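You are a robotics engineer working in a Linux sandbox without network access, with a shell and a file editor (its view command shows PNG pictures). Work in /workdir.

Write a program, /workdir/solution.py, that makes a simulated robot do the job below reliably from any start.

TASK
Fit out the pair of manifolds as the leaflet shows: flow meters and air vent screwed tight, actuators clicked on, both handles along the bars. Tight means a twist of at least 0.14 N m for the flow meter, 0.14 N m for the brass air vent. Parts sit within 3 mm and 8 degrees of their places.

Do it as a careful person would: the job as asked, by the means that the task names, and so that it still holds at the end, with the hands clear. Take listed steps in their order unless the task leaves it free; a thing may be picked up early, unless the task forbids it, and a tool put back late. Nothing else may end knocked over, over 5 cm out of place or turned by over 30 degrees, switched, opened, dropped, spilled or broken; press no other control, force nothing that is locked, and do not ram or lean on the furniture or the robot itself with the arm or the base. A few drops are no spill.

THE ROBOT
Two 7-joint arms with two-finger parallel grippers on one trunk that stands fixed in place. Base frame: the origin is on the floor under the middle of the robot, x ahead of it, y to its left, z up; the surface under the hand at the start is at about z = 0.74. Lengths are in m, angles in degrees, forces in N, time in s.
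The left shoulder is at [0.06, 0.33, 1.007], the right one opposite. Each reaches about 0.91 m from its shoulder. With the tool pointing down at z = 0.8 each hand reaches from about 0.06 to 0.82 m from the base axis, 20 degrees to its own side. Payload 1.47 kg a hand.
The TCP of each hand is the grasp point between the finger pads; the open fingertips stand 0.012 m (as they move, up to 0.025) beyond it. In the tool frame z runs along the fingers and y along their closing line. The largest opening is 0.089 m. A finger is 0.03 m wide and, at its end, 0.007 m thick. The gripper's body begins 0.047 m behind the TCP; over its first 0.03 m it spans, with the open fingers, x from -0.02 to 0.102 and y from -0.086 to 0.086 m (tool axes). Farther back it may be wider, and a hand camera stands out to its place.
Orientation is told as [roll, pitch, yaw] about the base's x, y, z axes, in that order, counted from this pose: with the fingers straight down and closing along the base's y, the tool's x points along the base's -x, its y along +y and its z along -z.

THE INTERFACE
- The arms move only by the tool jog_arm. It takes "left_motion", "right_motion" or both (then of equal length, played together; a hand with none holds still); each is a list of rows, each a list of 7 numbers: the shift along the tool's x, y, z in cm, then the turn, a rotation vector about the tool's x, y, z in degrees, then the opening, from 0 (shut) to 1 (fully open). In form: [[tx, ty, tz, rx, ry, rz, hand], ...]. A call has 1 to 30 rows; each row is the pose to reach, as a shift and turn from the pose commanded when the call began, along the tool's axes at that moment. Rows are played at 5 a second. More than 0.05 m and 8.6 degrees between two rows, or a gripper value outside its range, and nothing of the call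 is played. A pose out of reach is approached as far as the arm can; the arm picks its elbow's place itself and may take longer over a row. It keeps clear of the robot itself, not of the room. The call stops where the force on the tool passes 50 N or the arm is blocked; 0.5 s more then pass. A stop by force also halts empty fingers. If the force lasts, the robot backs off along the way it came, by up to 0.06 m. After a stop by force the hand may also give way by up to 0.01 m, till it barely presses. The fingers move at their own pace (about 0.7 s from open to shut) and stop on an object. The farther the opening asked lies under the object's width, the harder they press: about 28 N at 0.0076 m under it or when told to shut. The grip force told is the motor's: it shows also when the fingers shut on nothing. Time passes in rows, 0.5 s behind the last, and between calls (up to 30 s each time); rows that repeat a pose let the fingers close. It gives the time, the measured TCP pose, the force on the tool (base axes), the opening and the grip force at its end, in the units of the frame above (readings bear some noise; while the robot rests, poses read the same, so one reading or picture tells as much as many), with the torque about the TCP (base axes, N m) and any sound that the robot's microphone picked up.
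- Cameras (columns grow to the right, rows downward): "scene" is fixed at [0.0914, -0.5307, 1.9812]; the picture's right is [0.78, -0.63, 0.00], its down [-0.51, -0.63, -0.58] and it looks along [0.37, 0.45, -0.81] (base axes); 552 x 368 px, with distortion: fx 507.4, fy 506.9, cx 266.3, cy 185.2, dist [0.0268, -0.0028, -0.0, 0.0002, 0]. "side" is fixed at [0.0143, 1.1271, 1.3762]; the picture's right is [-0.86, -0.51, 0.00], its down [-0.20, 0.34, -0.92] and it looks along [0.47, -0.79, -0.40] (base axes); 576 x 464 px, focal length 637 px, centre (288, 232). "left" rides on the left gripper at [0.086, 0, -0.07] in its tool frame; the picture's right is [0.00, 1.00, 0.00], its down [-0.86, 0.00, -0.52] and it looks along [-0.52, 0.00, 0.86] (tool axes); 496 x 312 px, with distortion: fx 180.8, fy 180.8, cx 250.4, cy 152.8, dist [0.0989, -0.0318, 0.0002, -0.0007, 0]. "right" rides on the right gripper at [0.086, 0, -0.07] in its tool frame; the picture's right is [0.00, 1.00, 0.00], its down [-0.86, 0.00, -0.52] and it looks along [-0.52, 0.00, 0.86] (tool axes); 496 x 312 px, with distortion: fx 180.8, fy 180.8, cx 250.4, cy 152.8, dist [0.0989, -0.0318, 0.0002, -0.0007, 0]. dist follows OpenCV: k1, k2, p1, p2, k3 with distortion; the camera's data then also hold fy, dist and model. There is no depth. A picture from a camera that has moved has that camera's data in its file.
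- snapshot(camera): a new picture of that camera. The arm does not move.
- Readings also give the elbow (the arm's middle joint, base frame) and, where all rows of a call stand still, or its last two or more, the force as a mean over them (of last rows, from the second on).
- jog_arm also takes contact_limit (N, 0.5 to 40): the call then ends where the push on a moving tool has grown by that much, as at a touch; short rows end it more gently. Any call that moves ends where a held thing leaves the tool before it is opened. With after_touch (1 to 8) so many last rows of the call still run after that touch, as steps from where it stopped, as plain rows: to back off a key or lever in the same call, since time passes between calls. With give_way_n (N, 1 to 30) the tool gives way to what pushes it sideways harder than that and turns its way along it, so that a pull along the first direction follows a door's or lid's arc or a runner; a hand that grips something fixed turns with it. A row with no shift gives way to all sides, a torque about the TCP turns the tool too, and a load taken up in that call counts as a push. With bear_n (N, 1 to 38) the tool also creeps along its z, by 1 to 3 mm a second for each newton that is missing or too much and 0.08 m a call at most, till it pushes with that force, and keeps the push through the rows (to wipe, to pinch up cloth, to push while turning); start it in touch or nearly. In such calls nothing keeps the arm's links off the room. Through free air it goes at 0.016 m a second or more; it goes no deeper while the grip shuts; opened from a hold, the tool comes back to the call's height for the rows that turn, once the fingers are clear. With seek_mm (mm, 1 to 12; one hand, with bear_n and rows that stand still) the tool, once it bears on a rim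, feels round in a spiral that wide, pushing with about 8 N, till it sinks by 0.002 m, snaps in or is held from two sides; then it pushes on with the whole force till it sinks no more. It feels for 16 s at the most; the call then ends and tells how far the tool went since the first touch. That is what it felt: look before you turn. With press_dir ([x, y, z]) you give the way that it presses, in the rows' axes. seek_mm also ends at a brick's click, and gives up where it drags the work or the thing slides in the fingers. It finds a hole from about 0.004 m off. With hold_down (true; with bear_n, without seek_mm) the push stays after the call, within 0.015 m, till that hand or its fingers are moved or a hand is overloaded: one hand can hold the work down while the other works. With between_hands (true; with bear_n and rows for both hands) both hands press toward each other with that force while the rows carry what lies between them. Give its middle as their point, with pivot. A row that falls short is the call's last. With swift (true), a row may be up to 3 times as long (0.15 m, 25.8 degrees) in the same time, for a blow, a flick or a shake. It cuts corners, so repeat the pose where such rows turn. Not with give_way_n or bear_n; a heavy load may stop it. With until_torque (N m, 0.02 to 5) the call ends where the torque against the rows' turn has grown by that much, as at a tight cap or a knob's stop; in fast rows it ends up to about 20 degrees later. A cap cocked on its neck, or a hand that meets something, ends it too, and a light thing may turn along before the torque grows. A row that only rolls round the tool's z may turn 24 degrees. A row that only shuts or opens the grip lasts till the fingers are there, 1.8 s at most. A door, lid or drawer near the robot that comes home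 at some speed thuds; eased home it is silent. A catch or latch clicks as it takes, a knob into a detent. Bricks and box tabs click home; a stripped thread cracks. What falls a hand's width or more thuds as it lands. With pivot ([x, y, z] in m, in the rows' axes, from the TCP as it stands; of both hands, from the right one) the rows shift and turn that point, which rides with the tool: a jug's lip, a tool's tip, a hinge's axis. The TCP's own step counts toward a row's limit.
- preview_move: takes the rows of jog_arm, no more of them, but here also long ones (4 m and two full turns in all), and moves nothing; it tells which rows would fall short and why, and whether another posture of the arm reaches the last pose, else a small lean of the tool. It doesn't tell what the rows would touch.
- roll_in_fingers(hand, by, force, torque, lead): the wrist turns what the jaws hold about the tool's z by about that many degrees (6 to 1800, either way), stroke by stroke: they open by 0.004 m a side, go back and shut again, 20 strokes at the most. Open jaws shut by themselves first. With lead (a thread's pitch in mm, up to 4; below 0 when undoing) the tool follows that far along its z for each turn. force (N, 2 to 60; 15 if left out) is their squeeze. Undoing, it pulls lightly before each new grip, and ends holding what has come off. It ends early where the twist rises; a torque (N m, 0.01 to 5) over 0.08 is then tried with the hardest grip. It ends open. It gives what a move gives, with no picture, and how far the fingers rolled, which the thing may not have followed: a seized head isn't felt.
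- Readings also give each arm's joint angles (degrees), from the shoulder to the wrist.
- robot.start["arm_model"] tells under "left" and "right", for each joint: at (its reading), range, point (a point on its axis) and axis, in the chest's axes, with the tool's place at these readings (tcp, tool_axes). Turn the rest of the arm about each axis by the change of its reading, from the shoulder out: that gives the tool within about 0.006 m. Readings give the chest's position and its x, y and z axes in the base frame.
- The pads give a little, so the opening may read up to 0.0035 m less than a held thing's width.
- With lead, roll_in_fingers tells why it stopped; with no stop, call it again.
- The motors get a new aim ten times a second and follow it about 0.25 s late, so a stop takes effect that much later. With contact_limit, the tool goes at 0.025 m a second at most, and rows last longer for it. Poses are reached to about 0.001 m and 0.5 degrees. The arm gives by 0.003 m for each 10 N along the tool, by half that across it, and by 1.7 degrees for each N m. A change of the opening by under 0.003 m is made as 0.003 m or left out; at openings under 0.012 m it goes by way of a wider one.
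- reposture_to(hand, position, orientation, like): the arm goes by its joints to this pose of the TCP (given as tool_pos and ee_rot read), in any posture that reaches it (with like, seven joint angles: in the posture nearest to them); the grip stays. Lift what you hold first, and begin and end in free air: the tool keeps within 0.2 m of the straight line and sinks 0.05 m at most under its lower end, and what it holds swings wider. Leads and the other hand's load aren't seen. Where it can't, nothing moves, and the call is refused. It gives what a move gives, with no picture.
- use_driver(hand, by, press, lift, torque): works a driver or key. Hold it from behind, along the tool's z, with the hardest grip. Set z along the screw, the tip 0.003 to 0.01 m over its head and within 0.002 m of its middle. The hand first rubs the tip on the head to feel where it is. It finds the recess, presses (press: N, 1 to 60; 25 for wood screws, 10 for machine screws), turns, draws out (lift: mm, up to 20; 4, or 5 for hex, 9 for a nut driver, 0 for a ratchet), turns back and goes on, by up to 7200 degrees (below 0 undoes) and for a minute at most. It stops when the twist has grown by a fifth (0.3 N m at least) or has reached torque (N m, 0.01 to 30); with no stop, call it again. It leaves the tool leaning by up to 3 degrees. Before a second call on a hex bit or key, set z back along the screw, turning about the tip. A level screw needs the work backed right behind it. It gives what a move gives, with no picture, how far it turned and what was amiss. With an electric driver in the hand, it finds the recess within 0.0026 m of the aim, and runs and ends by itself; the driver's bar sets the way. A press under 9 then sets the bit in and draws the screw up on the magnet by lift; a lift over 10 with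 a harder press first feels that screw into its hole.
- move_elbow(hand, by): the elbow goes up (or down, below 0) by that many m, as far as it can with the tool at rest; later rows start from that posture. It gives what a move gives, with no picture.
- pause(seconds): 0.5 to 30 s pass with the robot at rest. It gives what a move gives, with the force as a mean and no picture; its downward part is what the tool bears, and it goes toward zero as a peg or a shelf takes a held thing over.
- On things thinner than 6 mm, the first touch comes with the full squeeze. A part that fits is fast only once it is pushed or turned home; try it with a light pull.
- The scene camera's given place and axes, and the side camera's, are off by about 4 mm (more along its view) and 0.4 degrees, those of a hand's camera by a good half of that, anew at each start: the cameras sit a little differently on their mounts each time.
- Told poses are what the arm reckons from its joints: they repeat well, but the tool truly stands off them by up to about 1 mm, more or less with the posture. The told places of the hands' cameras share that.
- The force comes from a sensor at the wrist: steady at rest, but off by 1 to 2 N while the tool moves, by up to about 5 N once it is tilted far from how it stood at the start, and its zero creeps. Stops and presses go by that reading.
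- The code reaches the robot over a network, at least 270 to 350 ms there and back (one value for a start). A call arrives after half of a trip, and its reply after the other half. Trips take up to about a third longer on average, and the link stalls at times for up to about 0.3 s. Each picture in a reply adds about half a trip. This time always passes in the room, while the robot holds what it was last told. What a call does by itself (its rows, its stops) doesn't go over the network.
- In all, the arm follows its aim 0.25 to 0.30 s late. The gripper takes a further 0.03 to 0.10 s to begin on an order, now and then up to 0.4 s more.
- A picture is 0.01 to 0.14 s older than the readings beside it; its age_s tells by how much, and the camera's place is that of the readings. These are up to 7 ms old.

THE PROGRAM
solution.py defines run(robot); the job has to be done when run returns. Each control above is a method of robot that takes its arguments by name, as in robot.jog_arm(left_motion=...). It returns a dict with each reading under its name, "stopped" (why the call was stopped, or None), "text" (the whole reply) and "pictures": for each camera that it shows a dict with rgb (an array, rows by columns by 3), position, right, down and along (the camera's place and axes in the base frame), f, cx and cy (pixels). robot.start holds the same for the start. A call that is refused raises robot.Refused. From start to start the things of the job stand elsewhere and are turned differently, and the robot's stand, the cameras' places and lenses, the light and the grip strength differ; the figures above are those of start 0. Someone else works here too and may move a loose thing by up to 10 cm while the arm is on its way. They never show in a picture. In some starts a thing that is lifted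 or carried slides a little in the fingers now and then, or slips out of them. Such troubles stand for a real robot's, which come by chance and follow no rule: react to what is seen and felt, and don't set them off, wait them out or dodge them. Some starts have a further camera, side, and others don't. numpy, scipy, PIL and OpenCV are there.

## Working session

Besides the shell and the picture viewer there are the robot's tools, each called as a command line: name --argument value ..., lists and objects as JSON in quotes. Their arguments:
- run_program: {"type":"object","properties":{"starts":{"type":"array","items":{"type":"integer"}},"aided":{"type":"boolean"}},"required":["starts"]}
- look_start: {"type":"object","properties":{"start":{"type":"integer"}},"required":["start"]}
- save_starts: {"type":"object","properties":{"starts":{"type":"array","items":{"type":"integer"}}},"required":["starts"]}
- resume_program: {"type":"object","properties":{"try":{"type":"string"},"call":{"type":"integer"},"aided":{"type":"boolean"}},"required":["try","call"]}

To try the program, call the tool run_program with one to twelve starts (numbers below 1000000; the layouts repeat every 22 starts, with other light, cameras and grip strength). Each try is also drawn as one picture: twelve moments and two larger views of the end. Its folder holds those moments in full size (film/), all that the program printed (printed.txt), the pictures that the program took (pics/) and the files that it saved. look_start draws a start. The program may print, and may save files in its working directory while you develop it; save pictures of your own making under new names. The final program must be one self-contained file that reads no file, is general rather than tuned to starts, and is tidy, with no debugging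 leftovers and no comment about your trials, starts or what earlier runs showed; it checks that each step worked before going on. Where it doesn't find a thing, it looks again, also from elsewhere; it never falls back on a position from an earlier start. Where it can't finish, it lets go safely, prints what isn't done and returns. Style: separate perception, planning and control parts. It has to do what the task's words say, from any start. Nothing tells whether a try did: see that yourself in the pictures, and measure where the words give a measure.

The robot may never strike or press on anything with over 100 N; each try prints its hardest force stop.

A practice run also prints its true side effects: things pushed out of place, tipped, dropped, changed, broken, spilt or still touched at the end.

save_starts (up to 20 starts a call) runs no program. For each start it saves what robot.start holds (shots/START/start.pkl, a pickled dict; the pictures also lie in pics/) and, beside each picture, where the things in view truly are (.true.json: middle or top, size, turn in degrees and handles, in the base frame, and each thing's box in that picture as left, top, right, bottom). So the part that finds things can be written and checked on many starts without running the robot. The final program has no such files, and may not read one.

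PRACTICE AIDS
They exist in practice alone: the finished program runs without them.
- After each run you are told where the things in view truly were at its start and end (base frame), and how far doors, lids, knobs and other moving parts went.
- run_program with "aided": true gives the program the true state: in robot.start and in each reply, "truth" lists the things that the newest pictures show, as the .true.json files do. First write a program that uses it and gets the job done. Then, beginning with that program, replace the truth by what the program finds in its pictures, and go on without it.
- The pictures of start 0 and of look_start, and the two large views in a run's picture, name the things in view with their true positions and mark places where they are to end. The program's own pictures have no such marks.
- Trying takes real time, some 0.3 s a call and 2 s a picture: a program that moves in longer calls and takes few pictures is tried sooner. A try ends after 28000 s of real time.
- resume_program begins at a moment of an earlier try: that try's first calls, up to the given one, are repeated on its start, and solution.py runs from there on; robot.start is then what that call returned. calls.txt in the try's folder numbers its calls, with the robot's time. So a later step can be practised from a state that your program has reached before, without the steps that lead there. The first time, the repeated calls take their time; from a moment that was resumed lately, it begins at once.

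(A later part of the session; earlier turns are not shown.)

```bash
cd /workdir; cat dev/src/60_job.py
```

```text
# ======================================================================
# The job
# ======================================================================

ATTEMPTS = 12
WOUND = 70
CLOSE = 0.22
SAG = 45 * MM
SLIDES = np.arange(5, -43, -2.5)
FIRST_LOOKS = ((0.56, 0.10, 15), (0.52, -0.05, 30), (0.52, 0.22, 0))
MANIFOLD_LOOKS = ((0, 25, 0.30), (-70, 0, 0.22), (0, 15, 0.21), (90, 0, 0.22))
RACK_LOOKS = tuple(product((0, 60, -60), ((-0.08, -0.36, 0), (0.06, -0.36, 0))))
CLOSE_LOOKS = ((-65, 0), (0, 28), (65, 0))
TABLE_SPOTS = ((0.72, -0.32), (0.55, -0.30), (0.75, 0.30), (0.76, 0.50), (0.55, 0.50), (0.52, 0.25))
MORE_SPOTS = ((0.45, 0.10), (0.42, 0.62), (0.70, 0.65), (0.85, 0.40), (0.66, 0.10),
              (0.42, -0.45), (0.68, -0.48), (0.85, -0.38), (0.45, -0.12), (0.66, -0.10))


class Job:
    """Works through the leaflet's steps, with one arm at a time."""

    def __init__(self, robot):
        self.link = Link(robot)
        self.arms = {hand: Arm(self.link, hand) for hand in ("right", "left")}
        self.slots = leaflet()
        self.scene = self.planner = self.busy = None

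    # Getting about

    def use(self, hand, afresh=False):
        """An empty arm in a plain posture, with the other one out of its way."""
        arm = self.arms[hand]
        if afresh or self.busy != hand or slant(arm.aim) > STEEP or np.abs(arm.joints[[2, 4]]).max() > WOUND:
            self.park()
        self.busy = hand
        return arm

    def park(self):
        """Bring the busy arm home; straight up and then by its joints if it cannot glide there."""
        if self.busy:
            arm = self.arms[self.busy]
            if self.attempt(self.travel, arm, arm.reach.home):
                arm.move(arm.reach.within(arm.aim.raised(arm.reach.home.at[2] - arm.aim.at[2])))
            arm.go_home()
            self.busy = None

    def travel(self, arm, goal, width=None, step=ROW_SHIFT):
        """Bring a hand over everything to a pose. The fingers narrow before the way and widen after it."""
        width = arm.width if width is None else width
        arm.width = min(arm.width, width)
        cloud = np.vstack([hand_cloud(arm.load.width), arm.load.points]) if arm.load else hand_cloud(arm.width)
        for corner in self.planner.route(arm.hand, arm.joints, arm.aim, goal, cloud):
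            arm.move(corner, step)
        if width > arm.width:
            arm.set_fingers(width)

    # Looking

    def find_manifold(self):
        """Find the manifold, and learn from it how each camera sits on its hand."""
        for arm in self.arms.values():
            arm.go_home()
        arm = self.use("right")
        for x, y, heading in FIRST_LOOKS:
            arm.move(Pose(np.array([x, -y, 1.04]), attitude(heading, 25)))
            views = [arm.look()]
            arm.calibration.table = table_colour(views)
            pose, score = spot_manifold(views[0])
            if score > 0.3:
                break
        else:
            raise Mishap("the manifold is not to be seen")
        self.scene = Scene(pose)
        self.planner = Planner(self.scene, {hand: arm.reach for hand, arm in self.arms.items()})
        for hand, arm in self.arms.items():
            side = arm.reach.side
            for aside, lean, distance in MANIFOLD_LOOKS[hand == "right":]:
                target = self.scene.manifold.apply([0, side * 0.05, 0.09])
                self.travel(self.use(hand), self.planner.viewpoint(hand, target, side * aside, lean, distance))
                views.append(arm.look())
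                if arm.calibration.table is None:
                    arm.calibration.table = table_colour(views[-1:])
            self.scene.manifold, share = calibrate(views, self.scene.manifold)
            if share < 0.3:
                raise Mishap("the manifold's outlines do not fit")
            self.planner = Planner(self.scene, self.planner.reaches)
            self.survey(spot for spot in TABLE_SPOTS if spot[1] * side > 0)
            for aside, spot in RACK_LOOKS * (hand == "right"):
                self.survey([self.scene.manifold.apply(spot)[:2]], aside, lambda: self.scene.rack)
        self.survey(MORE_SPOTS, enough=lambda: not self.scene.lacking())

    def look_at(self, target, aside, lean, distance):
        """A view of a point from the hand on its side; from where that hand is if it cannot get there."""
        arm = self.use("left" if target[1] > 0 else "right")
        try:
            self.travel(arm, self.planner.viewpoint(arm.hand, target, aside, lean, distance), OPEN)
        except Mishap as mishap:
            print(f"A look is left out: {mishap}")
        return arm.look()

    def review(self, view, aside=0):
        """Take in a view, and look from three sides at whatever in it may be a part that has gone astray."""
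        scene = self.scene
        scene.update(view)
        for place in scene.leads(view) if scene.upset else ():
            if scene.lacking() and all(np.linalg.norm(place - other) > 25 * MM for other in scene.checked):
                scene.locate([self.look_at(place, aside + more, lean, 0.19) for more, lean in CLOSE_LOOKS], place)

    def survey(self, spots, aside=0, enough=lambda: False):
        """Look at spots of the table from above, one after the other, until enough has been found."""
        for x, y in spots:
            if enough():
                return
            away = min(np.linalg.norm(arm.reach.shoulder[:2] - [x, y]) for arm in self.arms.values())
            lean = np.interp(away, (0.3, 0.48, 0.66, 0.85), (0, 28, 28, STEEP - 1))
            self.review(self.look_at(np.array([x, y, TABLE_Z]), aside, lean, 0.31), aside)

    def search(self, kind, place, asides=(0,)):
        """Look for the missing parts of a kind, standing or fallen: at a place, and then farther and farther off."""
        def found():
            return self.scene.missing(kind) <= 0

        place = tuple(place[:2])
        spots = sorted(TABLE_SPOTS + MORE_SPOTS,
                       key=lambda spot: (spot[1] * place[1] < 0, np.linalg.norm(np.subtract(spot, place))))
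        for aside in asides:
            self.scene.upset, self.scene.checked = True, []
            self.survey([place], aside, found)
            if not found():
                self.review(self.look_at(np.array([*place, TABLE_Z]), aside + 50, 0, 0.24), aside)
            self.survey(spots, aside, found)

    def find(self, slot):
        """The loose parts that will do for a slot; only the one that is on it, if one is. Look if none is known."""
        def known():
            return [part for part in self.scene.loose if part.kind is slot.kind]

        place = (self.scene.manifold @ slot.place).at
        if not known():
            self.search(slot.kind, place, (0, 40, -40))
        if not known():
            raise Impasse(f"no {slot.kind.name} is to be seen")
        return [part for part in known() if np.linalg.norm(part.pose.at - place) < 30 * MM] or known()

    def watch(self, arm):
        """Look at what an arm holds and allow for how far it has slid. Returns the view."""
        view, load = arm.look(), arm.load
        before = view.tool @ load.shown
        now = sight_height(view, Body(load.kind.solids, before), SLIDES, self.scene.bodies(), 0.15)
        if now is None:
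            raise Mishap(f"the {load.kind.name} is not seen where it was held")
        if abs(now.at[2] - before.at[2]) > 1.5 * MM:
            arm.load = load.moved(view.tool.axes.T @ UP * (now.at[2] - before.at[2]))
        return view

    # Taking a part

    def face(self, slot):
        """Bring a hand over what is to be taken next for a slot, once that has been looked at from close by.

        Strays go first, since they get harder to reach as the manifold fills.
        """
        for tries in range(ATTEMPTS):
            parts = self.find(slot)
            fetch = (self.planner.fetch(slot, [part for part in parts if part.stray])
                     or self.planner.fetch(slot, [part for part in parts if not part.stray]))
            if fetch is None:
                self.survey([part.pose.at[:2] for part in parts], (30, -30)[self.scene.looks % 2])
                raise Impasse(f"there is no way to take the {slot.kind.name}")
            arm, above = self.arms[fetch.hand], fetch.way()[-1]
            ready = self.busy == fetch.hand and abs(arm.width - fetch.opening) < MM and arm.aim.near(above, 12 * MM, 10)
            if tries and ready:
                return arm, fetch
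            try:
                self.travel(self.use(fetch.hand, fetch.grip.lean > STEEP), above, fetch.opening)
            except Mishap:
                self.planner.tried.append(fetch.tool)
                raise
            if tries and fetch.part.seen == self.scene.looks and fetch.part.range < CLOSE:
                return arm, fetch
            self.review(arm.look())
        raise Impasse(f"the {slot.kind.name} is not where it seems to be")

    def take(self, arm, fetch):
        """Pick up a part from above it. It may shift in the fingers only if it is just to be put down elsewhere."""
        way = fetch.way()[1:]
        self.planner.tried.append(fetch.tool)
        self.scene.loose.remove(fetch.part)
        try:
            arm.load = self.grasp(arm, fetch)
            if fetch.part.stray:
                arm.approach(way[0], HARDEST_PULL)
            self.withdraw(arm, way)
        except Mishap as mishap:
            if fetch.slot or not isinstance(mishap, Shifted):
                self.put_back(arm, fetch)
                raise
            self.withdraw(arm, way)

    def grasp(self, arm, fetch):
        """Go down to a part and shut the fingers on it. Returns it as their load."""
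        part, way, others = fetch.part, fetch.way(), self.scene.bodies()
        arm.move(way[-1])
        for pose in way[-2::-1]:
            arm.approach(pose)
        if fetch.slot is None:
            arm.set_fingers(0)
            if arm.opening < 3 * MM:
                raise Mishap(f"the fingers have missed the {part.kind.name}")
            return replace(fetch.load(arm.tool), width=arm.opening)
        pose = sight_resting(arm.look(), part, others)
        if pose is None:
            raise Mishap(f"the {part.kind.name} is not between the fingers")
        part.pose = pose
        arm.move(fetch.tool)
        arm.set_fingers(0)
        load, view = fetch.load(arm.tool), arm.look()
        shown = sight_height(view, Body(part.kind.solids, arm.tool @ load.pose), (0,), others)
        if shown is None or not arm.holds(load.width):
            raise Mishap(f"the fingers have no proper hold of the {part.kind.name}")
        return replace(load, width=arm.opening, shown=view.tool.inverse() @ shown)

    def withdraw(self, arm, way):
        """Leave a place among things by those poses of a way that lie above the hand."""
        for pose in way:
            if pose.at[2] > arm.aim.at[2] + MM:
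                arm.move(pose, GENTLE)

    def put_back(self, arm, fetch):
        """Let what an arm holds down the way it came until it touches, let go and see where the part is."""
        way = fetch.way()
        try:
            for pose in way[::-1] if arm.load else ():
                if pose.at[2] < arm.aim.at[2] - MM and arm.feel(pose, TOUCH, 2.5 * MM):
                    break
        finally:
            arm.load = None
            arm.set_fingers(fetch.opening)
            self.withdraw(arm, way[1:])
        self.search(fetch.part.kind, fetch.part.pose.at)

    def bring_back(self, arm, fetch):
        """Carry a part that hangs low in the fingers gently back to where it came from."""
        arm.move(arm.reach.within(arm.aim.raised(SAG)), GENTLE)
        arm.load = arm.load.moved(arm.tool.axes.T @ UP * -SAG)
        self.travel(arm, arm.reach.within(fetch.way()[-1].raised(SAG)), step=GENTLE)
        self.put_back(arm, fetch)

    def set_down(self, arm):
        """Put what an arm holds on a free spot of the table."""
        tool, _ = self.planner.berthing(arm.hand, arm.load, self.planner.room())
        if tool is None:
            raise Mishap(f"there is no room to put the {arm.load.kind.name} down")
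        self.travel(arm, tool.raised(BERTH_HEIGHT))
        self.let_go(arm)

    def let_go(self, arm):
        """Lower what an arm holds until it touches or the fingers are down, let go and see how it comes to rest."""
        above, load = arm.aim, arm.load
        foot, tips = (above.apply(points)[:, 2].min() - TABLE_Z for points in (load.points, hand_cloud(load.width)))
        try:
            if not arm.feel(above.raised(15 * MM - min(foot, tips)), BUMP, 6 * MM):
                arm.feel(above.raised(2 * MM - tips))
        finally:
            arm.release()
            arm.play([arm.aim] * 5)
            arm.rise_to(above)
        self.search(load.kind, above.at)

    # Putting it in its place

    def seat(self, arm, fetch):
        """Put the part that an arm holds into its slot and let go of it. Returns the part as it is then seen."""
        slot = fetch.slot
        part = Part(slot.kind, (self.scene.manifold @ slot.place).raised(slot.rest))
        try:
            self.insert(arm, slot)
        except Shifted:
            self.bring_back(arm, fetch)
            raise
        except Lost as lost:
            if np.linalg.norm((lost.place - part.pose.at)[:2]) > 40 * MM:
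                raise
        self.scene.loose.append(part)
        view = arm.look()
        if part.kind.dial and facing(part, view) < 0.55:
            view = self.look_at(part.pose.at, 0, 15, 0.16)
        pose = sight_fitted(view, part, self.scene.bodies(part))
        if pose is None:
            self.scene.loose.remove(part)
            raise Lost(part.kind, part.pose.at, "is not seen in its place")
        part.pose = pose
        return part

    def insert(self, arm, slot):
        angle, _ = self.planner.seating(arm.hand, arm.load, slot, self.planner.room(slot.base and slot.base.part))
        if angle is None:
            raise Mishap(f"there is no room to fit the {slot.name}")
        turned = slot.place @ Pose.upright(0, 0, 0, angle)
        hover = (self.scene.manifold @ turned).raised(slot.top + HOVER) @ arm.load.pose.inverse()
        self.travel(arm, hover)
        try:
            rest = self.sink(arm, slot, turned, hover)
            if slot.fastening == "thread":
                arm.play(arc(arm.aim.raised(-MM), rest.at, 0, FIRST_TURN))
            arm.release()
        finally:
            arm.rise_to(hover)

    def sink(self, arm, slot, turned, hover):
        """Sight a slot and lower the held part until it is in or holds fast. Returns the part's pose there."""
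        for _ in range(3):
            arm.move(hover, GENTLE)
            view = self.watch(arm)
            manifold = sight_slot(view, self.scene, slot, Body(slot.kind.solids, view.tool @ arm.load.pose))
            rest = (manifold @ turned).raised(slot.rest)
            if arm.lower(rest, slot):
                if arm.excess(rest) > slot.leeway:
                    self.watch(arm)
                if arm.excess(rest) > slot.leeway:
                    arm.work_in(rest, slot)
                if arm.excess(rest) < slot.leeway or self.link.snapped or not arm.lift_off():
                    return rest
        raise Mishap(f"the {slot.name} does not go in")

    def screw(self, slot):
        hand, tool, sweep = self.planner.stance(slot, self.busy)
        arm, width = self.use(hand), slot.kind.width + PLAY
        self.travel(arm, tool.raised(0.045), width)
        axis = (sight_slot(arm.look(), self.scene, slot) @ slot.place).at
        tool = tool.moved(axis - (self.scene.manifold @ slot.place).at)
        arm.move(tool.raised(0.045))
        try:
            arm.approach(tool)
            arm.screw(tool, axis, sweep, slot.kind)
        finally:
            arm.set_fingers(width)
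            arm.rise_to(tool.raised(0.06))

    def click(self, slot):
        hand, tool = self.planner.pressing(slot.part, self.busy)
        arm = self.use(hand)
        self.travel(arm, tool.raised(HOVER), 0.0)
        arm.move(tool.raised(8 * MM))
        if arm.feel(tool.raised(-5 * MM)):
            arm.press()
        arm.rise_to(tool.raised(HOVER))
        if not self.link.snapped:
            raise Mishap(f"the {slot.name} did not click")

    def fill(self, slot):
        """Fetch, seat and fasten one part, going on from where an earlier attempt ended."""
        if slot.part is None:
            part = self.find(slot)[0]
            if not self.scene.sits(part, slot):
                arm, fetch = self.face(slot)
                self.take(arm, fetch)
                if fetch.slot is None:
                    return
                part = self.seat(arm, fetch)
            if not self.scene.sits(part, slot):
                raise Mishap(f"the {slot.name} does not sit right")
            slot.part, part.pose = part, (self.scene.manifold @ slot.place).raised(slot.rest)
            self.scene.loose.remove(part)
            self.scene.fitted.append(part)
        if slot.fastening == "thread":
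            self.screw(slot)
        if slot.fastening == "click" and not self.link.snapped:
            self.click(slot)
        slot.part.pose, slot.done = self.scene.manifold @ slot.place, True

    def attempt(self, step, *arguments):
        """Try a step. If it goes wrong, say so, look for what is lost and return the mishap."""
        try:
            step(*arguments)
        except Mishap as mishap:
            print(f"Trouble: {mishap}")
            if isinstance(mishap, Lost):
                self.attempt(self.search, mishap.kind, mishap.place)
            return mishap
        return None

    def empty_hands(self):
        """Put down what a hand still holds: on a free spot if that can be done, or else on what lies under it."""
        for arm, step in product(self.arms.values(), (self.set_down, self.set_down, self.let_go)):
            if arm.load:
                self.attempt(step, arm)

    def work(self):
        self.find_manifold()
        for slot in self.slots:
            patience, self.link.snapped, self.planner.tried = ATTEMPTS, False, []
            while patience > 0 and not slot.done and (slot.base is None or slot.base.done):
                patience -= ATTEMPTS / 2 if isinstance(self.attempt(self.fill, slot), Impasse) else 1
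                self.empty_hands()
        self.park()


def run(robot):
    job = Job(robot)
    job.attempt(job.work)
    undone = [slot.name for slot in job.slots if not slot.done]
    print("Not done: " + ", ".join(undone) if undone else "All parts are fitted.")
```

```bash
cd /workdir; cat dev/src/00_head.py dev/src/17_slots.py dev/src/38_closeups.py dev/src/35_scene.py
```

```text
"""Fit out a pair of heating manifolds as their leaflet shows.

The file has five parts: shapes (what the things look like), perception,
planning, control and the job itself. Lengths are in metres and angles in
degrees unless a name says otherwise.
"""
from dataclasses import dataclass, field, replace
from functools import cached_property, lru_cache, partial
from itertools import combinations, product

import cv2
import numpy as np
from scipy.ndimage import map_coordinates
from scipy.optimize import least_squares
from scipy.spatial.transform import Rotation

MM = 0.001
TABLE_Z, TABLE_WIDTH = 0.74, 1.2
UP = np.array([0.0, 0.0, 1.0])
TOOL_DOWN = np.diag([-1.0, 1.0, -1.0])


def turn_about(vector):
    """Rotation matrix of a rotation vector."""
    return cv2.Rodrigues(np.radians(np.asarray(vector, float)))[0]


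def turn(axis, degrees):
    """Rotation matrix about the coordinate axis x, y or z."""
    return turn_about([degrees * (axis == name) for name in "xyz"])


def turn_vector(matrix):
    return Rotation.from_matrix(matrix).as_rotvec(degrees=True)


def squared(columns):
    """The rotation matrix nearest to three roughly perpendicular unit vectors."""
    u, _, vt = np.linalg.svd(np.array(columns, float).T)
    return u @ vt


def wrap(degrees, period=360.0):
    """The equivalent angle that lies nearest to zero."""
    return (degrees + period / 2) % period - period / 2


def bearing(vector):
    """Direction of a vector seen from above."""
    return float(np.degrees(np.arctan2(vector[1], vector[0])))


@dataclass(frozen=True)
class Pose:
    """A rigid placement: an origin and a matrix whose columns are the axes."""
    at: np.ndarray
    axes: np.ndarray = field(default_factory=lambda: np.eye(3))

    @staticmethod
    def upright(x, y, z, yaw=0.0):
        return Pose(np.array([x, y, z], float), turn("z", yaw))

    def apply(self, points):
        return np.asarray(points) @ self.axes.T + self.at

    def local(self, points):
        return (np.asarray(points) - self.at) @ self.axes

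    def __matmul__(self, other):
        return Pose(self.apply(other.at), self.axes @ other.axes)

    def inverse(self):
        return Pose(-self.at @ self.axes, self.axes.T)

    def moved(self, shift):
        return Pose(self.at + np.asarray(shift), self.axes)

    def spun(self, rotation, about):
        """This pose after a rotation about a point, both in the outer frame."""
        return Pose(about + rotation @ (self.at - about), rotation @ self.axes)

    def raised(self, height):
        return self.moved(UP * height)

    def near(self, other, distance, degrees):
        change = self.inverse() @ other
        return np.linalg.norm(change.at) < distance and np.linalg.norm(turn_vector(change.axes)) < degrees

    @property
    def yaw(self):
        return bearing(self.axes[:, 0])

    @property
    def tilt(self):
        return float(np.degrees(np.arccos(np.clip(self.axes[2, 2], -1, 1))))


ORIGIN = Pose(np.zeros(3))



@dataclass(eq=False)
class Slot:
    """The place of one part on the manifold.

    place is the part's final pose in the manifold's frame. The heights count
    from there: at top its foot clears all that it has to pass over, and at
    rest it stops until it is fastened. Within leeway of that it is past every
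    rim. push is the force in newtons with which it may feel its way in.
    """
    name: str
    kind: Kind
    place: Pose
    top: float
    rest: float = 0.0
    leeway: float = 4.5 * MM
    push: float = 8.0
    fastening: str = None
    base: "Slot" = None
    part: "Part" = None
    done: bool = False


def leaflet():
    """The slots in the order of the leaflet's steps."""
    def slot(name, kind, x, y, final, top, rest, yaw=0, **more):
        heights = ((height - final) * MM for height in (top, rest))
        return Slot(name, kind, Pose.upright(x * MM, y * MM, final * MM, yaw), *heights, **more)

    def port(name, kind, y):
        return slot(name, kind, FLOW_X, y, 94.7, PORT_TOP, 101.0, leeway=2.8 * MM, fastening="thread")

    def sunk(kind, x, y, height, depth, yaw, **more):
        mouth = BAR_TOPS[x] + height
        return slot(kind.name, kind, x, y, mouth - depth, mouth, mouth - depth, yaw, **more)

    circuits = list(enumerate(CIRCUIT_YS, 1))
    meters = {n: port(f"flow meter {n}", FLOW_METER, y) for n, y in circuits}
    return [*meters.values(),
            port("air vent", VENT, VENT_Y),
            *(slot(f"lock ring {n}", RING, FLOW_X, y, 115.0, 163.7, 115.0, base=meters[n])
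              for n, y in circuits[::-1]),
            *(slot(f"actuator {n}", ACTUATOR, RETURN_X, y, 83.0, 95.4, 84.5, leeway=2.8 * MM, fastening="click")
              for n, y in circuits[::-1]),
            sunk(BLUE_THERMOMETER, RETURN_X, POCKET_Y, POCKET_HEIGHT, 12.5, 0, push=4.0),
            sunk(RED_THERMOMETER, FLOW_X, POCKET_Y, POCKET_HEIGHT, 12.5, 0, push=4.0),
            sunk(BLUE_HANDLE, RETURN_X, STEM_Y, STEM_HEIGHT, 9.8, 90),
            sunk(RED_HANDLE, FLOW_X, STEM_Y, STEM_HEIGHT, 9.8, 90)]

def sight_resting(view, part, others):
    """The pose of a part that rests between the fingers, or None if the view shows that it is not there."""
    if not view.shows(part.body, others):
        return part.pose
    slack = (2, 2, 0.1, 0.3, 0.3, 0.01 if part.rest.round else 4)
    pose, share = refine([view], part.body, Pose(part.middle), slack, others, (4, 3, 2, 1.5))
    return pose if share > 0.33 else None


def sight_height(view, body, shifts, others, play=0.5):
    """The pose of a body that is off by one of some heights and by some play to the sides; None if it is not there.

    The heights and the play are in millimetres.
    """
    if not view.shows(body, others):
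        return body.pose
    across = turn("z", bearing(view.tool.axes[:, 1]))
    options = []
    for shift in shifts:
        guess = Body(body.solids, body.pose.raised(shift * MM))
        frame = Pose(guess.corners().mean(0), across)
        pose, share = refine([view], guess, frame, (play, play, 2, 2 * play, 0.01, 0.01), others)
        options.append((share - 0.08 * bool(shift) - 0.002 * abs(shift), pose))
    share, pose = max(options, key=lambda option: option[0])
    return pose if share > 0.3 else None


def sight_fitted(view, part, others):
    """The pose of a part that has been put in its place, where it may sit too high, or None if it is not there."""
    pose = sight_height(view, part.body, np.arange(-2.5, 23, 2.5), others)
    if pose is None or Sketch(view, others).judge(Part(part.kind, pose)).novelty < -0.1:
        return None
    return read_dial([view], Part(part.kind, pose))


def sight_slot(view, scene, slot, *carried):
    """The manifold's pose as the outlines round one slot show it."""
    near = [s for s in MANIFOLD if np.linalg.norm(s.pose.at[:2] - slot.place.at[:2]) < 75 * MM and s.edges]
    hiding = [Body([s for s in MANIFOLD if s not in near], scene.manifold), *scene.bodies()[1:], *carried]
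    frame = scene.manifold @ slot.place
    pose, share = refine([view], Body(near, scene.manifold), frame, (1, 1, 0.1, 0.01, 0.01, 0.1), hiding)
    return pose if share > 0.3 else scene.manifold


PERCHED, ASKEW = 4.5 * MM, 5.5


class Scene:
    """All that is known of where things are.

    Once it is upset, a missing part may lie anyhow and anywhere. checked are
    the places that have been looked at closely for such a part.
    """

    def __init__(self, manifold):
        self.manifold, self.rack = manifold, None
        self.loose, self.fitted = [], []
        self.looks, self.unread = 0, []
        self.upset, self.checked = False, []

    def furniture(self):
        bodies = [Body(MANIFOLD, self.manifold), Body(LEAFLET_STAND, self.manifold)]
        return bodies + ([Body(RACK, self.rack)] if self.rack else [])

    def bodies(self, *without):
        return self.furniture() + [part.body for part in self.fitted + self.loose if part not in without]

    def missing(self, kind):
        return kind.count - sum(part.kind is kind for part in self.fitted + self.loose)

    def lacking(self):
        return [kind for kind in KINDS if self.missing(kind) > 0]

    def margin(self, point):
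        """How far a point lies from the nearer end of the table, amid which the manifold stands."""
        return TABLE_WIDTH / 2 - abs(point[1] - self.manifold.at[1])

    def sits(self, part, slot):
        """Whether a part rests in a slot, turned the right way."""
        offset, period = (self.manifold @ slot.place).inverse() @ part.pose, part.kind.period
        return (np.hypot(*offset.at[:2]) < 3 * MM and -PERCHED < offset.at[2] < slot.rest + PERCHED and offset.tilt < 8
                and not (period and abs(wrap(offset.yaw, period)) > ASKEW))

    def update(self, view):
        """Take in a view. It is put by while the rack is unknown, since that tells how high many parts stand."""
        self.unread.append(view)
        rack = spot_rack(self.unread[-8:], self.furniture()[:2])
        if rack and (self.rack is None or np.linalg.norm(rack.at - self.rack.at) > 15 * MM):
            self.rack, self.loose = rack, [part for part in self.loose if part.stray or not part.kind.holes]
        while self.rack and self.unread:
            self.read(self.unread.pop(0))

    def read(self, view):
        """Check the loose parts against a view, drop those that are gone and add those that are new."""
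        self.looks += 1
        self.upset = self.upset and bool(self.lacking() or any(part.stray for part in self.loose))
        sketch = Sketch(view, self.furniture() + [part.body for part in self.fitted])
        for part in sorted(self.loose, key=lambda part: np.linalg.norm(part.middle - view.eye)):
            if self.follow(part, sketch):
                sketch.add(part.body)
            else:
                self.loose.remove(part)
        if not self.upset:
            self.discover(sketch)

    def discover(self, sketch):
        """Add the parts that stand in the rack or on the table."""
        holes = {tuple(way * np.array(hole)) for kind in KINDS for hole in kind.holes for way in (-1, 1)}
        for hole in sorted(holes, key=lambda hole: np.linalg.norm(self.in_rack(hole).at - sketch.eye)):
            self.admit(sketch, self.guess_in_rack(sketch, hole))
        for colour in ("blue", "red") * 2:
            kinds = [kind for kind in KINDS if kind.colour == colour and not kind.holes]
            for pixel in sketch.blobs(colour):
                self.admit(sketch, [match for kind in kinds for match in guess_on_table(sketch, kind, pixel)])

    def follow(self, part, sketch):
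        """Measure a known part anew where the view allows it. False if the view shows that it is gone."""
        match = sketch.judge(part)
        if np.linalg.norm(part.middle - sketch.eye) > SIGHT or match.shown < 0.6:
            return True
        found, share = self.measure([sketch.view], part, part)
        if share < 0.6:
            slid = self.measure([sketch.view], sketch.slide(part, 10 * MM), part)
            found, share = max((found, share), slid, key=lambda measured: measured[1])
        if share < (0.3 if match.agreement > 0.4 and match.novelty > 0.05 else 0.55):
            return False
        part.seen = self.looks
        moved = np.linalg.norm(found.pose.at - part.pose.at) > 3 * MM
        if share > 0.45 and match.shown > 0.8 and (moved or found.range < 1.15 * part.range):
            part.pose, part.range = found.pose, found.range
        return True

    def measure(self, views, guess, *without):
        """A resting part with its place and its turn refined, and the share of its outline that fits."""
        slack = (4, 4, 0.1, 0.1, 0.1, 0.1 if guess.rest.round else 8)
        pose, share = refine(views, guess.body, Pose(guess.middle), slack, self.bodies(*without))
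        part = Part(guess.kind, pose, np.linalg.norm(guess.middle - views[0].eye), self.looks)
        part.pose = read_dial(views, part)
        return part, share

    def in_rack(self, hole):
        return self.rack @ Pose(np.array([*hole, RACK_TOP - RACK_HOLE]) * MM)

    def guess_in_rack(self, sketch, hole):
        """The matches of the missing parts that may stand in a hole of the rack, which may be turned either way."""
        pose = self.in_rack(hole)
        if any(np.linalg.norm(part.pose.at - pose.at) < 15 * MM for part in self.loose):
            return []
        kinds = [kind for kind in self.lacking() if hole in kind.holes or (-hole[0], -hole[1]) in kind.holes]
        return [sketch.judge(Part(kind, pose)) for kind in kinds]

    def admit(self, sketch, matches):
        """Add the part that fits best by its colours and its outline, if one fits at all."""
        options = []
        for match in sorted(matches, key=lambda match: -match.gain)[:5]:
            if match.shown > 0.7 and match.agreement > 0.3 and np.linalg.norm(match.part.middle - sketch.eye) < SIGHT:
                part, share = self.measure([sketch.view], match.part)
                plain = match.agreement > 0.45 and match.novelty > 0.12 and match.spill < 0.25
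                if share > (0.45 if plain else 0.7):
                    options.append((share * max(match.gain, 1), part))
        if not options:
            return
        part = max(options, key=lambda option: option[0])[1]
        if self.missing(part.kind) <= 0:
            unseen = [other for other in self.loose if other.kind is part.kind and other.seen < self.looks]
            if not unseen:
                return
            self.loose.remove(min(unseen, key=lambda other: np.linalg.norm(other.pose.at - part.pose.at)))
        self.loose.append(part)
        sketch.add(part.body)

    def leads(self, view):
        """The places at which a view shows something like a missing part, the likeliest first."""
        sketch, fits = Sketch(view, self.bodies()), []
        for kind in self.lacking():
            for pixel in (pixel for colour in {rest.colour for rest in kind.rests} for pixel in sketch.blobs(colour)):
                place = sketch.before(pixel, 15 * MM)
                if np.linalg.norm(place - sketch.eye) < SIGHT and self.margin(place) > 0:
                    fits.append(fit_colours([sketch], kind, place, attitudes(kind, 45), 20 * MM)[0])
        return [part.centre for gain, part in sorted(fits, key=lambda fit: -fit[0]) if gain > LEAST_GAIN]

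    def locate(self, views, place):
        """Add the missing part that several views show near a place, however it lies, but not inside other things."""
        others = self.bodies()
        self.checked.append(place)
        sketches, options = [Sketch(view, others) for view in views], []
        for gain, guess in (fit for kind in self.lacking() for fit in fit_pose(sketches, kind, place)):
            if gain > LEAST_GAIN * len(views):
                pose, share = refine(views, guess.body, Pose(guess.centre), (2, 2, 2, 6, 6, 6), others)
                gaps = np.min([body.distance(pose.apply(guess.kind.points)) for body in others], axis=0)
                if share > 0.6 and (gaps < -2 * MM).mean() < 0.23:
                    options.append((share * gain ** 0.5, Part(guess.kind, pose)))
        if not options:
            return
        part = max(options, key=lambda option: option[0])[1]
        if part.settled:
            drop = part.ground.at[2] - TABLE_Z
            part.pose = part.ground.raised(-drop if drop < 3 * MM else 0) @ part.rest.pose
            part, _ = self.measure(views, part)
        self.loose.append(replace(part, stray=True))


def guess_on_table(sketch, kind, pixel):
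    """The two best matches of a part that stands on the table so as to show at a pixel."""
    mark = kind.rests[0].mark
    middle = sketch.on_level(pixel, TABLE_Z + mark[2])
    if np.linalg.norm(middle - sketch.eye) > SIGHT:
        return []
    parts = [Part(kind, Pose(middle - mark, turn("z", yaw))) for yaw in range(0, 180 if kind.span else 1, 15)]
    matches = [sketch.judge(sketch.slide(sketch.slide(part, 20 * MM), 5 * MM)) for part in parts]
    return sorted(matches, key=lambda match: -match.gain)[:2]


@lru_cache(maxsize=None)
def attitudes(kind, step):
    """Rotations, about so many degrees apart, that show a part in all the ways in which it may lie."""
    return [turn("z", yaw) @ turn("y", tilt) @ turn("z", roll)
            for tilt in range(0, min(max(kind.tilts) + 40, 180) + 1, step)
            for yaw in np.linspace(0, 360, max(1, round(360 / step * np.sin(np.radians(tilt)))), endpoint=False)
            for roll in range(0, 180 if kind.span else 1, max(step, 30))]


def fit_colours(sketches, kind, centre, rotations, reach):
    """For each rotation, the gain and the part where it explains most within reach of a centre; the best first."""
    fits = []
    for axes in rotations:
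        part = Part(kind, Pose(centre - axes @ kind.centre, axes))
        lowest = part.pose.apply(kind.points)[:, 2].min()
        shifts = LATTICE * reach + UP * max(0.0, TABLE_Z - lowest)
        shifts = shifts[lowest + shifts[:, 2] > TABLE_Z - 3 * MM]
        gains = sum(sketch.gains(part, shifts) for sketch in sketches)
        fits.append((gains.max(), Part(kind, part.pose.moved(shifts[gains.argmax()]))))
    return sorted(fits, key=lambda fit: -fit[0])


def fit_pose(sketches, kind, place):
    """The poses near a place that explain the colours of several views best, each as a gain and a part."""
    fits = fit_colours(sketches, kind, place, attitudes(kind, 18), 28 * MM)[:10]
    for degrees, reach in ((9, 6 * MM), (4, 3 * MM)):
        steps = (0, -degrees, degrees)
        nudges = [turn_about(vector) for vector in product(steps, steps, steps if kind.span else (0,))]
        fits = [fit_colours(sketches, kind, part.centre, [part.pose.axes @ nudge for nudge in nudges], reach)[0]
                for _, part in fits]
    return fits


def facing(part, view):
    """The cosine of the angle at which a view looks at a part's dial."""
    sight = part.pose.local(view.eye) - UP * DIAL_HEIGHT
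    return sight[2] / np.linalg.norm(sight)


def read_dial(views, part):
    """A part's pose; if a view faces a dial on it, turned about its axis so that x points to the dial's top."""
    view = max(views, key=partial(facing, part))
    if not part.kind.dial or facing(part, view) < 0.4:
        return part.pose
    angles = np.arange(360)
    spokes = np.array([turn("z", angle)[:, 0] for angle in angles])[:, None] * np.arange(3, 10)[:, None] * MM
    shades = sample(view.image, view.project(part.pose.apply(spokes + UP * DIAL_HEIGHT))).mean(1)
    other = 0 if part.kind.colour == "blue" else 2
    shades = cv2.GaussianBlur(np.tile(shades[:, [1, other]].mean(1), 3)[None], (0, 0), 4.5).reshape(3, -1)[1]
    return part.pose @ Pose.upright(0, 0, 0, angles[shades.argmin()] - NEEDLE)
```

```bash
cd /workdir; cat dev/src/50_arm.py; cat dev/load_try.py; cat dev/lib.py
```

```text
# ======================================================================
# Control
# ======================================================================

TOUCH, BUMP, HARDEST_PULL, HARDEST_PUSH = 3.0, 7.0, 15.0, 45.0
PUSH_GIVE, SIDE_GIVE = 0.55 * MM, 0.25 * MM
HEADROOM, GENTLE = 10 * MM, 12 * MM
RUN_DOWN, SNUG = 0.13, 0.21
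MOST_TURN = 2200


class Shifted(Mishap):
    """A part has moved in the fingers, which still hold it."""


class Lost(Mishap):
    """A part has gone astray at a place."""

    def __init__(self, kind, place, how):
        super().__init__(f"the {kind.name} {how}")
        self.kind, self.place = kind, place


class Link:
    """The robot's controls, its newest readings and whether it has heard something snap."""

    def __init__(self, robot):
        self.robot, self.readings, self.snapped = robot, dict(robot.start), False

    def call(self, control, **arguments):
        try:
            reply = getattr(self.robot, control)(**arguments)
        except self.robot.Refused as refusal:
            raise Mishap(f"{control} was refused: {refusal}") from refusal
        self.readings.update(reply)
        self.snapped |= any(line.startswith("heard") and "snap" in line for line in reply["text"].splitlines())
        return reply


class Arm:
    """One arm with its gripper and its camera.

    aim and width are the pose and the opening last asked of it, and load is what it holds.
    """

    def __init__(self, link, hand):
        self.link, self.hand = link, hand
        chest = Pose(np.array(link.readings["chest position"]), squared(link.readings["chest axes"]))
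        self.reach = Reach(link.readings["arm_model"][hand], chest)
        self.calibration = Calibration()
        self.aim, self.width, self.load = self.tool, OPEN, None

    def reading(self, name):
        return np.array(self.link.readings[f"{self.hand}_{name}"], float)

    @property
    def tool(self):
        axes = Rotation.from_euler("xyz", self.reading("ee_rot"), degrees=True).as_matrix() @ TOOL_DOWN
        return Pose(self.reading("tool_pos"), axes)

    @property
    def joints(self):
        return self.reading("joint angles")

    @property
    def opening(self):
        return float(self.reading("opening"))

    @property
    def force(self):
        return self.reading("ft_force")

    def twist(self, axis):
        """The torque against a clockwise turn about the vertical through a point."""
        return (self.reading("wrist_torque") + np.cross(self.tool.at - axis, self.force))[2]

    def holds(self, width):
        return -3 * MM < self.opening - width < 4.5 * MM

    def look(self):
        picture = self.link.call("snapshot", camera=self.hand)["pictures"][self.hand]
        return View(picture, self.opening, self.calibration)

    def go_home(self):
        self.link.call("reposture_to", hand=self.hand, position=self.reach.home.at.tolist(), orientation=[0, 0, 180],
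                       like=HOME_JOINTS)
        self.aim = self.tool

    def play(self, poses, widths=None, **options):
        """Go through poses and openings in one call. Returns why it stopped early, if it did."""
        widths = widths or [self.width] * len(poses)
        start, steps = self.aim, [self.aim.inverse() @ pose for pose in poses]
        rows = [np.r_[step.at * 100, turn_vector(step.axes), min(width / OPEN, 1)].tolist()
                for step, width in zip(steps, widths)]
        stopped = self.link.call("jog_arm", **{f"{self.hand}_motion": rows}, **options)["stopped"]
        self.aim, self.width = self.tool if stopped else poses[-1], widths[-1]
        if stopped and "row's line" in stopped:
            line = poses[-1].at - start.at
            share = (self.tool.at - start.at) @ line / (line @ line + 1e-12)
            self.aim = Pose(start.at + share * line, poses[-1].axes)
        if self.load and (abs(self.opening - self.load.width) > 5 * MM or "left the tool" in (stopped or "")):
            self.check_load()
        return stopped

    def check_load(self):
        """Let the fingers settle on what is left of a hold that has changed, and report it."""
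        load, self.load = self.load, None
        self.play([self.aim] * 4)
        if self.opening < 3 * MM:
            raise Lost(load.kind, self.tool.apply(load.pose.at), "slipped out of the fingers")
        self.load = replace(load, width=self.opening)
        raise Shifted(f"the {load.kind.name} has shifted in the fingers")

    def glide(self, goal, step, **options):
        """Go straight to a pose. Returns why it stopped early, if it did."""
        poses = self.reach.glide(self.aim, goal, step)
        for first in range(0, len(poses), 25):
            if stopped := self.play(poses[first:first + 25], **options):
                return stopped
        return None

    def arrived(self):
        """Whether the tool is at its aim. The aim is drawn toward the tool, all the way if it is far off."""
        shift, rotation = self.tool.at - self.aim.at, turn_vector(self.tool.axes @ self.aim.axes.T)
        near = np.linalg.norm(shift) < 2.2 * MM and np.linalg.norm(rotation) < 1.5
        share = 0.25 if near else 1.0
        self.aim = Pose(self.aim.at + share * shift, turn_about(share * rotation) @ self.aim.axes)
        return near

    def move(self, goal, step=ROW_SHIFT):
        """Go to a pose through free air; if that fails, go back."""
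        start, idle = self.aim, np.linalg.norm(self.force)
        for _ in range(3):
            stopped = self.glide(goal, step)
            if not stopped and self.arrived():
                return
            if stopped or np.linalg.norm(self.force) > idle + BUMP:
                break
        self.glide(start, step / 2)
        self.arrived()
        raise Mishap(f"the {self.hand} arm {stopped or 'does not reach its goal'}")

    def rise_to(self, pose):
        """Go straight up to the height of a pose."""
        if pose.at[2] > self.aim.at[2]:
            self.move(self.aim.raised(pose.at[2] - self.aim.at[2]), GENTLE)

    def feel(self, goal, limit=TOUCH, step=1.25 * MM):
        """Go slowly toward a pose. True if a touch ended the move."""
        if np.linalg.norm(turn_vector(goal.axes @ self.aim.axes.T)) > 0.5:
            self.play([Pose(self.aim.at, goal.axes)])
        return bool(self.glide(goal, step, contact_limit=limit))

    def approach(self, goal, limit=BUMP):
        """Go slowly to a pose among things, none of which may be in the way."""
        if self.feel(goal, limit, 6 * MM):
            raise Mishap(f"the {self.hand} hand met something on its way")
        if not self.arrived():
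            self.move(goal)

    def set_fingers(self, width):
        if self.play([self.aim], [width]):
            self.play([self.aim], [width])

    def release(self):
        self.load = None
        self.set_fingers(self.opening + PLAY)

    def excess(self, rest):
        """How far the load is above a pose."""
        return self.tool.apply(self.load.pose.at)[2] - rest.at[2]

    def lower(self, rest, slot):
        """Let the load down toward its rest in a slot until it touches. False if it meets nothing there."""
        seated = rest @ self.load.pose.inverse()
        self.move(seated.raised(slot.top - slot.rest + HEADROOM))
        return self.feel(seated.raised(-5 * MM))

    def work_in(self, rest, slot):
        """Push a load that has caught on a rim toward its rest, and feel round for the way if it stays up."""
        self.feel(self.aim.raised(-self.excess(rest) - 5 * MM), slot.push)
        if self.excess(rest) > slot.leeway:
            self.play([self.aim] * 2, bear_n=slot.push, seek_mm=3.5, press_dir=(self.aim.axes.T @ -UP).tolist())
            self.aim = self.tool

    def lift_off(self):
        """Lift the load gently. False if it holds fast."""
        return not self.feel(self.aim.raised(15 * MM), HARDEST_PULL, 2.5 * MM)

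    def press(self):
        """Push down ever harder, giving way to the sides, until something snaps; then come back."""
        start, idle = self.aim, self.force
        for _ in range(20):
            margin = HARDEST_PUSH - np.linalg.norm(self.force)
            shift = [*(self.force - idle)[:2] * SIDE_GIVE, -min(4 * MM, margin * PUSH_GIVE)]
            if self.link.snapped or margin < 1 or self.play([self.aim.moved(shift)]):
                break
        self.play(self.reach.glide(self.aim, start, 8 * MM))

    def regrip(self, start, axis, width):
        """Let go, swing back about the vertical through a point to a pose, and take hold. Returns the idle twist."""
        back = [self.aim, *arc(start, axis, -turn_vector(self.aim.axes @ start.axes.T)[2], 0), start]
        if self.play(back, [width + PLAY] * len(back)):
            raise Mishap(f"the {self.hand} hand met something as it swung back")
        idle = self.twist(axis)
        self.set_fingers(0)
        if not self.holds(width):
            raise Mishap("the part is not between the fingers")
        return idle

    def snug(self, start, axis, sweep, idle):
        """Turn by small steps. True once the twist shows that the thread is tight."""
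        angle, twists = 0, [0.0]
        while angle < sweep:
            step = min(3 if twists[-1] > SNUG / 3 else 7, sweep - angle)
            self.play(arc(start, axis, angle, angle + step))
            angle += step
            twists.append(self.twist(axis) - idle)
            if min(twists[-2:]) > SNUG or twists[-1] > SNUG + 0.1:
                return True
        return min(twists[-8:]) > SNUG - 0.04

    def screw(self, start, axis, sweep, kind):
        """Turn a part clockwise, stroke by stroke, until it is tight."""
        for _ in range(MOST_TURN // sweep):
            self.regrip(start, axis, kind.width)
            if self.play(arc(start, axis, 0, sweep), until_torque=RUN_DOWN):
                if self.snug(start, axis, sweep, self.regrip(start, axis, kind.width)):
                    return
        raise Mishap(f"the {kind.name} does not come tight")
import json
def load_try(folder,x,y):
    C={'left':Calibration(),'right':Calibration()}; V={}
    for f in sorted(glob.glob(f'/workdir/runs/{folder}/pics/*.json'),key=lambda f:int(f.split('/')[-1].split('_')[0])):
        n,h=f.split('/')[-1][:-5].split('_'); n=int(n)
        if n==0 or h not in C: continue
        d=json.load(open(f)); d['rgb']=cv2.imread(f[:-5]+'.png')[...,::-1]
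        V[n]=View(d,OPEN,C[h]); V[n].side=h
    first={h:[v for v in V.values() if v.side==h][:4] for h in C}
    for h in C: C[h].table=table_colour(first[h][:1])
    man,share=calibrate(first['right']+first['left'],Pose.upright(x,y,TABLE_Z))
    return V,man
import sys,pickle,glob,time,os
exec(''.join(open(f).read() for f in sorted(glob.glob('/workdir/dev/src/*.py'))))
def tool_of(r,h): return Pose(np.array(r[h+'_tool_pos']),Rotation.from_euler('xyz',r[h+'_ee_rot'],degrees=True).as_matrix()@TOOL_DOWN)
def survey(start):
    data,o=pickle.load(open(glob.glob(f'/workdir/runs/01[23]_start{start}/survey.pkl')[0],'rb'))
    C={'left':Calibration(),'right':Calibration()}
    V={'left':[],'right':[]}; truth={}
    for h,p,r in data:
        V[h].append(View(p,0.0887,C[h]))
        for t in r['truth']: truth[(t['name'],tuple(t['centre']))]=t
    for h in V: C[h].table=table_colour(V[h][:1])
    f=f'/tmp/cal{start}.pkl'; M=None
    if os.path.exists(f):
        at,ax,C['left'].mount,C['right'].mount=pickle.load(open(f,'rb')); M=Pose(at,ax)
    return V,list(truth.values()),M
def draw(v,bodies,sc=3,all_edges=False,col=(0,255,0)):
    im=cv2.resize((255*(v.image/255)**0.75).astype(np.uint8)[...,::-1],None,fx=sc,fy=sc,interpolation=cv2.INTER_CUBIC)
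    for b in bodies:
        if all_edges:
            import copy
            S=[copy.copy(s) for s in b.solids]
            for s in S: s.edges='tsb' if isinstance(s,Tube) else 'a'
            b=Body(S,b.pose)
        p,_=b.outline(v.eye,max(0.001,2*v.pixel_size(b.pose.at))); p=b.pose.apply(p); p=p[v.inside(v.project(p))]
        for q in (v.project(p)+0.5)*sc-0.5: cv2.circle(im,(int(round(q[0])),int(round(q[1]))),1,col,-1)
    return im
KN=lambda:{'red lock ring':RING,'flow meter':FLOW_METER,'valve actuator':ACTUATOR,'red thermometer':RED_THERMOMETER,'blue thermometer':BLUE_THERMOMETER,'red butterfly handle':RED_HANDLE,'blue butterfly handle':BLUE_HANDLE}
def true_parts(T):
    K=KN()
    P=[(K[t['name']],Pose.upright(*t['centre'][:2],t['foot_top_z'][0],t['yaw'])) for t in T if t['name'] in K]
    b=np.array([t['centre'] for t in T if t['name']=='blue thermometer'][0]); r=np.array([t['centre'] for t in T if t['name']=='red thermometer'][0])
    fm=np.mean([t['centre'] for t in T if t['name']=='flow meter'],0)
    RP=Pose.upright(*((b+r)/2)[:2],TABLE_Z,bearing((b+r)/2-fm))
    P.append((VENT,RP@Pose.upright(0.07,0,0.0105)))
    return P,RP@Pose.upright(-0.035,0,0)
def crop(v,point,half,bodies=(),size=300,all_edges=False):
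    c=v.project(point); r=half/v.pixel_size(point); sc=size/(2*r)
    A=np.array([[sc,0,size/2-sc*c[0]],[0,sc,size/2-sc*c[1]]])
    im=cv2.warpAffine((255*(v.image/255)**0.75).astype(np.uint8)[...,::-1],A,(size,size),flags=cv2.INTER_CUBIC)
    import copy
    for b in bodies:
        if all_edges:
            S=[copy.copy(s) for s in b.solids]
            for s in S: s.edges=('tsbi' if s.bore else 'tsb') if isinstance(s,Tube) else 'a'
            b=Body(S,b.pose)
        p,_=b.outline(v.eye,0.002); p=b.pose.apply(p)
        for q in v.project(p)*sc+A[:,2]: cv2.circle(im,(int(round(q[0])),int(round(q[1]))),1,(0,255,0),-1)
    return im
def sheet(ims,cols,name='v/a.png'):
    ims=list(ims)
    while len(ims)%cols: ims.append(np.zeros_like(ims[0]))
    cv2.imwrite(name,np.vstack([np.hstack(ims[i:i+cols]) for i in range(0,len(ims),cols)]))
exec(open('/workdir/dev/plain.py').read())
def records(folder,names=None):
    folder=f'/workdir/runs/{folder}'
    with open(folder+'/rec.pkl','rb') as f:
        while True:
            try: name,n,args,res,truth=pickle.load(f)
            except (EOFError,pickle.UnpicklingError): return
            if names is None or name in names: yield name,n,unplain(args,folder),unplain(res,folder),truth
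def raw(folder,names=None,lo=0,hi=1e9):
    with open(f'/workdir/runs/{folder}/rec.pkl','rb') as f:
        while True:
            try: name,n,args,res,truth=pickle.load(f)
            except (EOFError,pickle.UnpicklingError): return
            if (names is None or name in names) and lo<=n<=hi: yield name,n,unplain(args,f'/workdir/runs/{folder}'),unplain(res,f'/workdir/runs/{folder}'),truth
```

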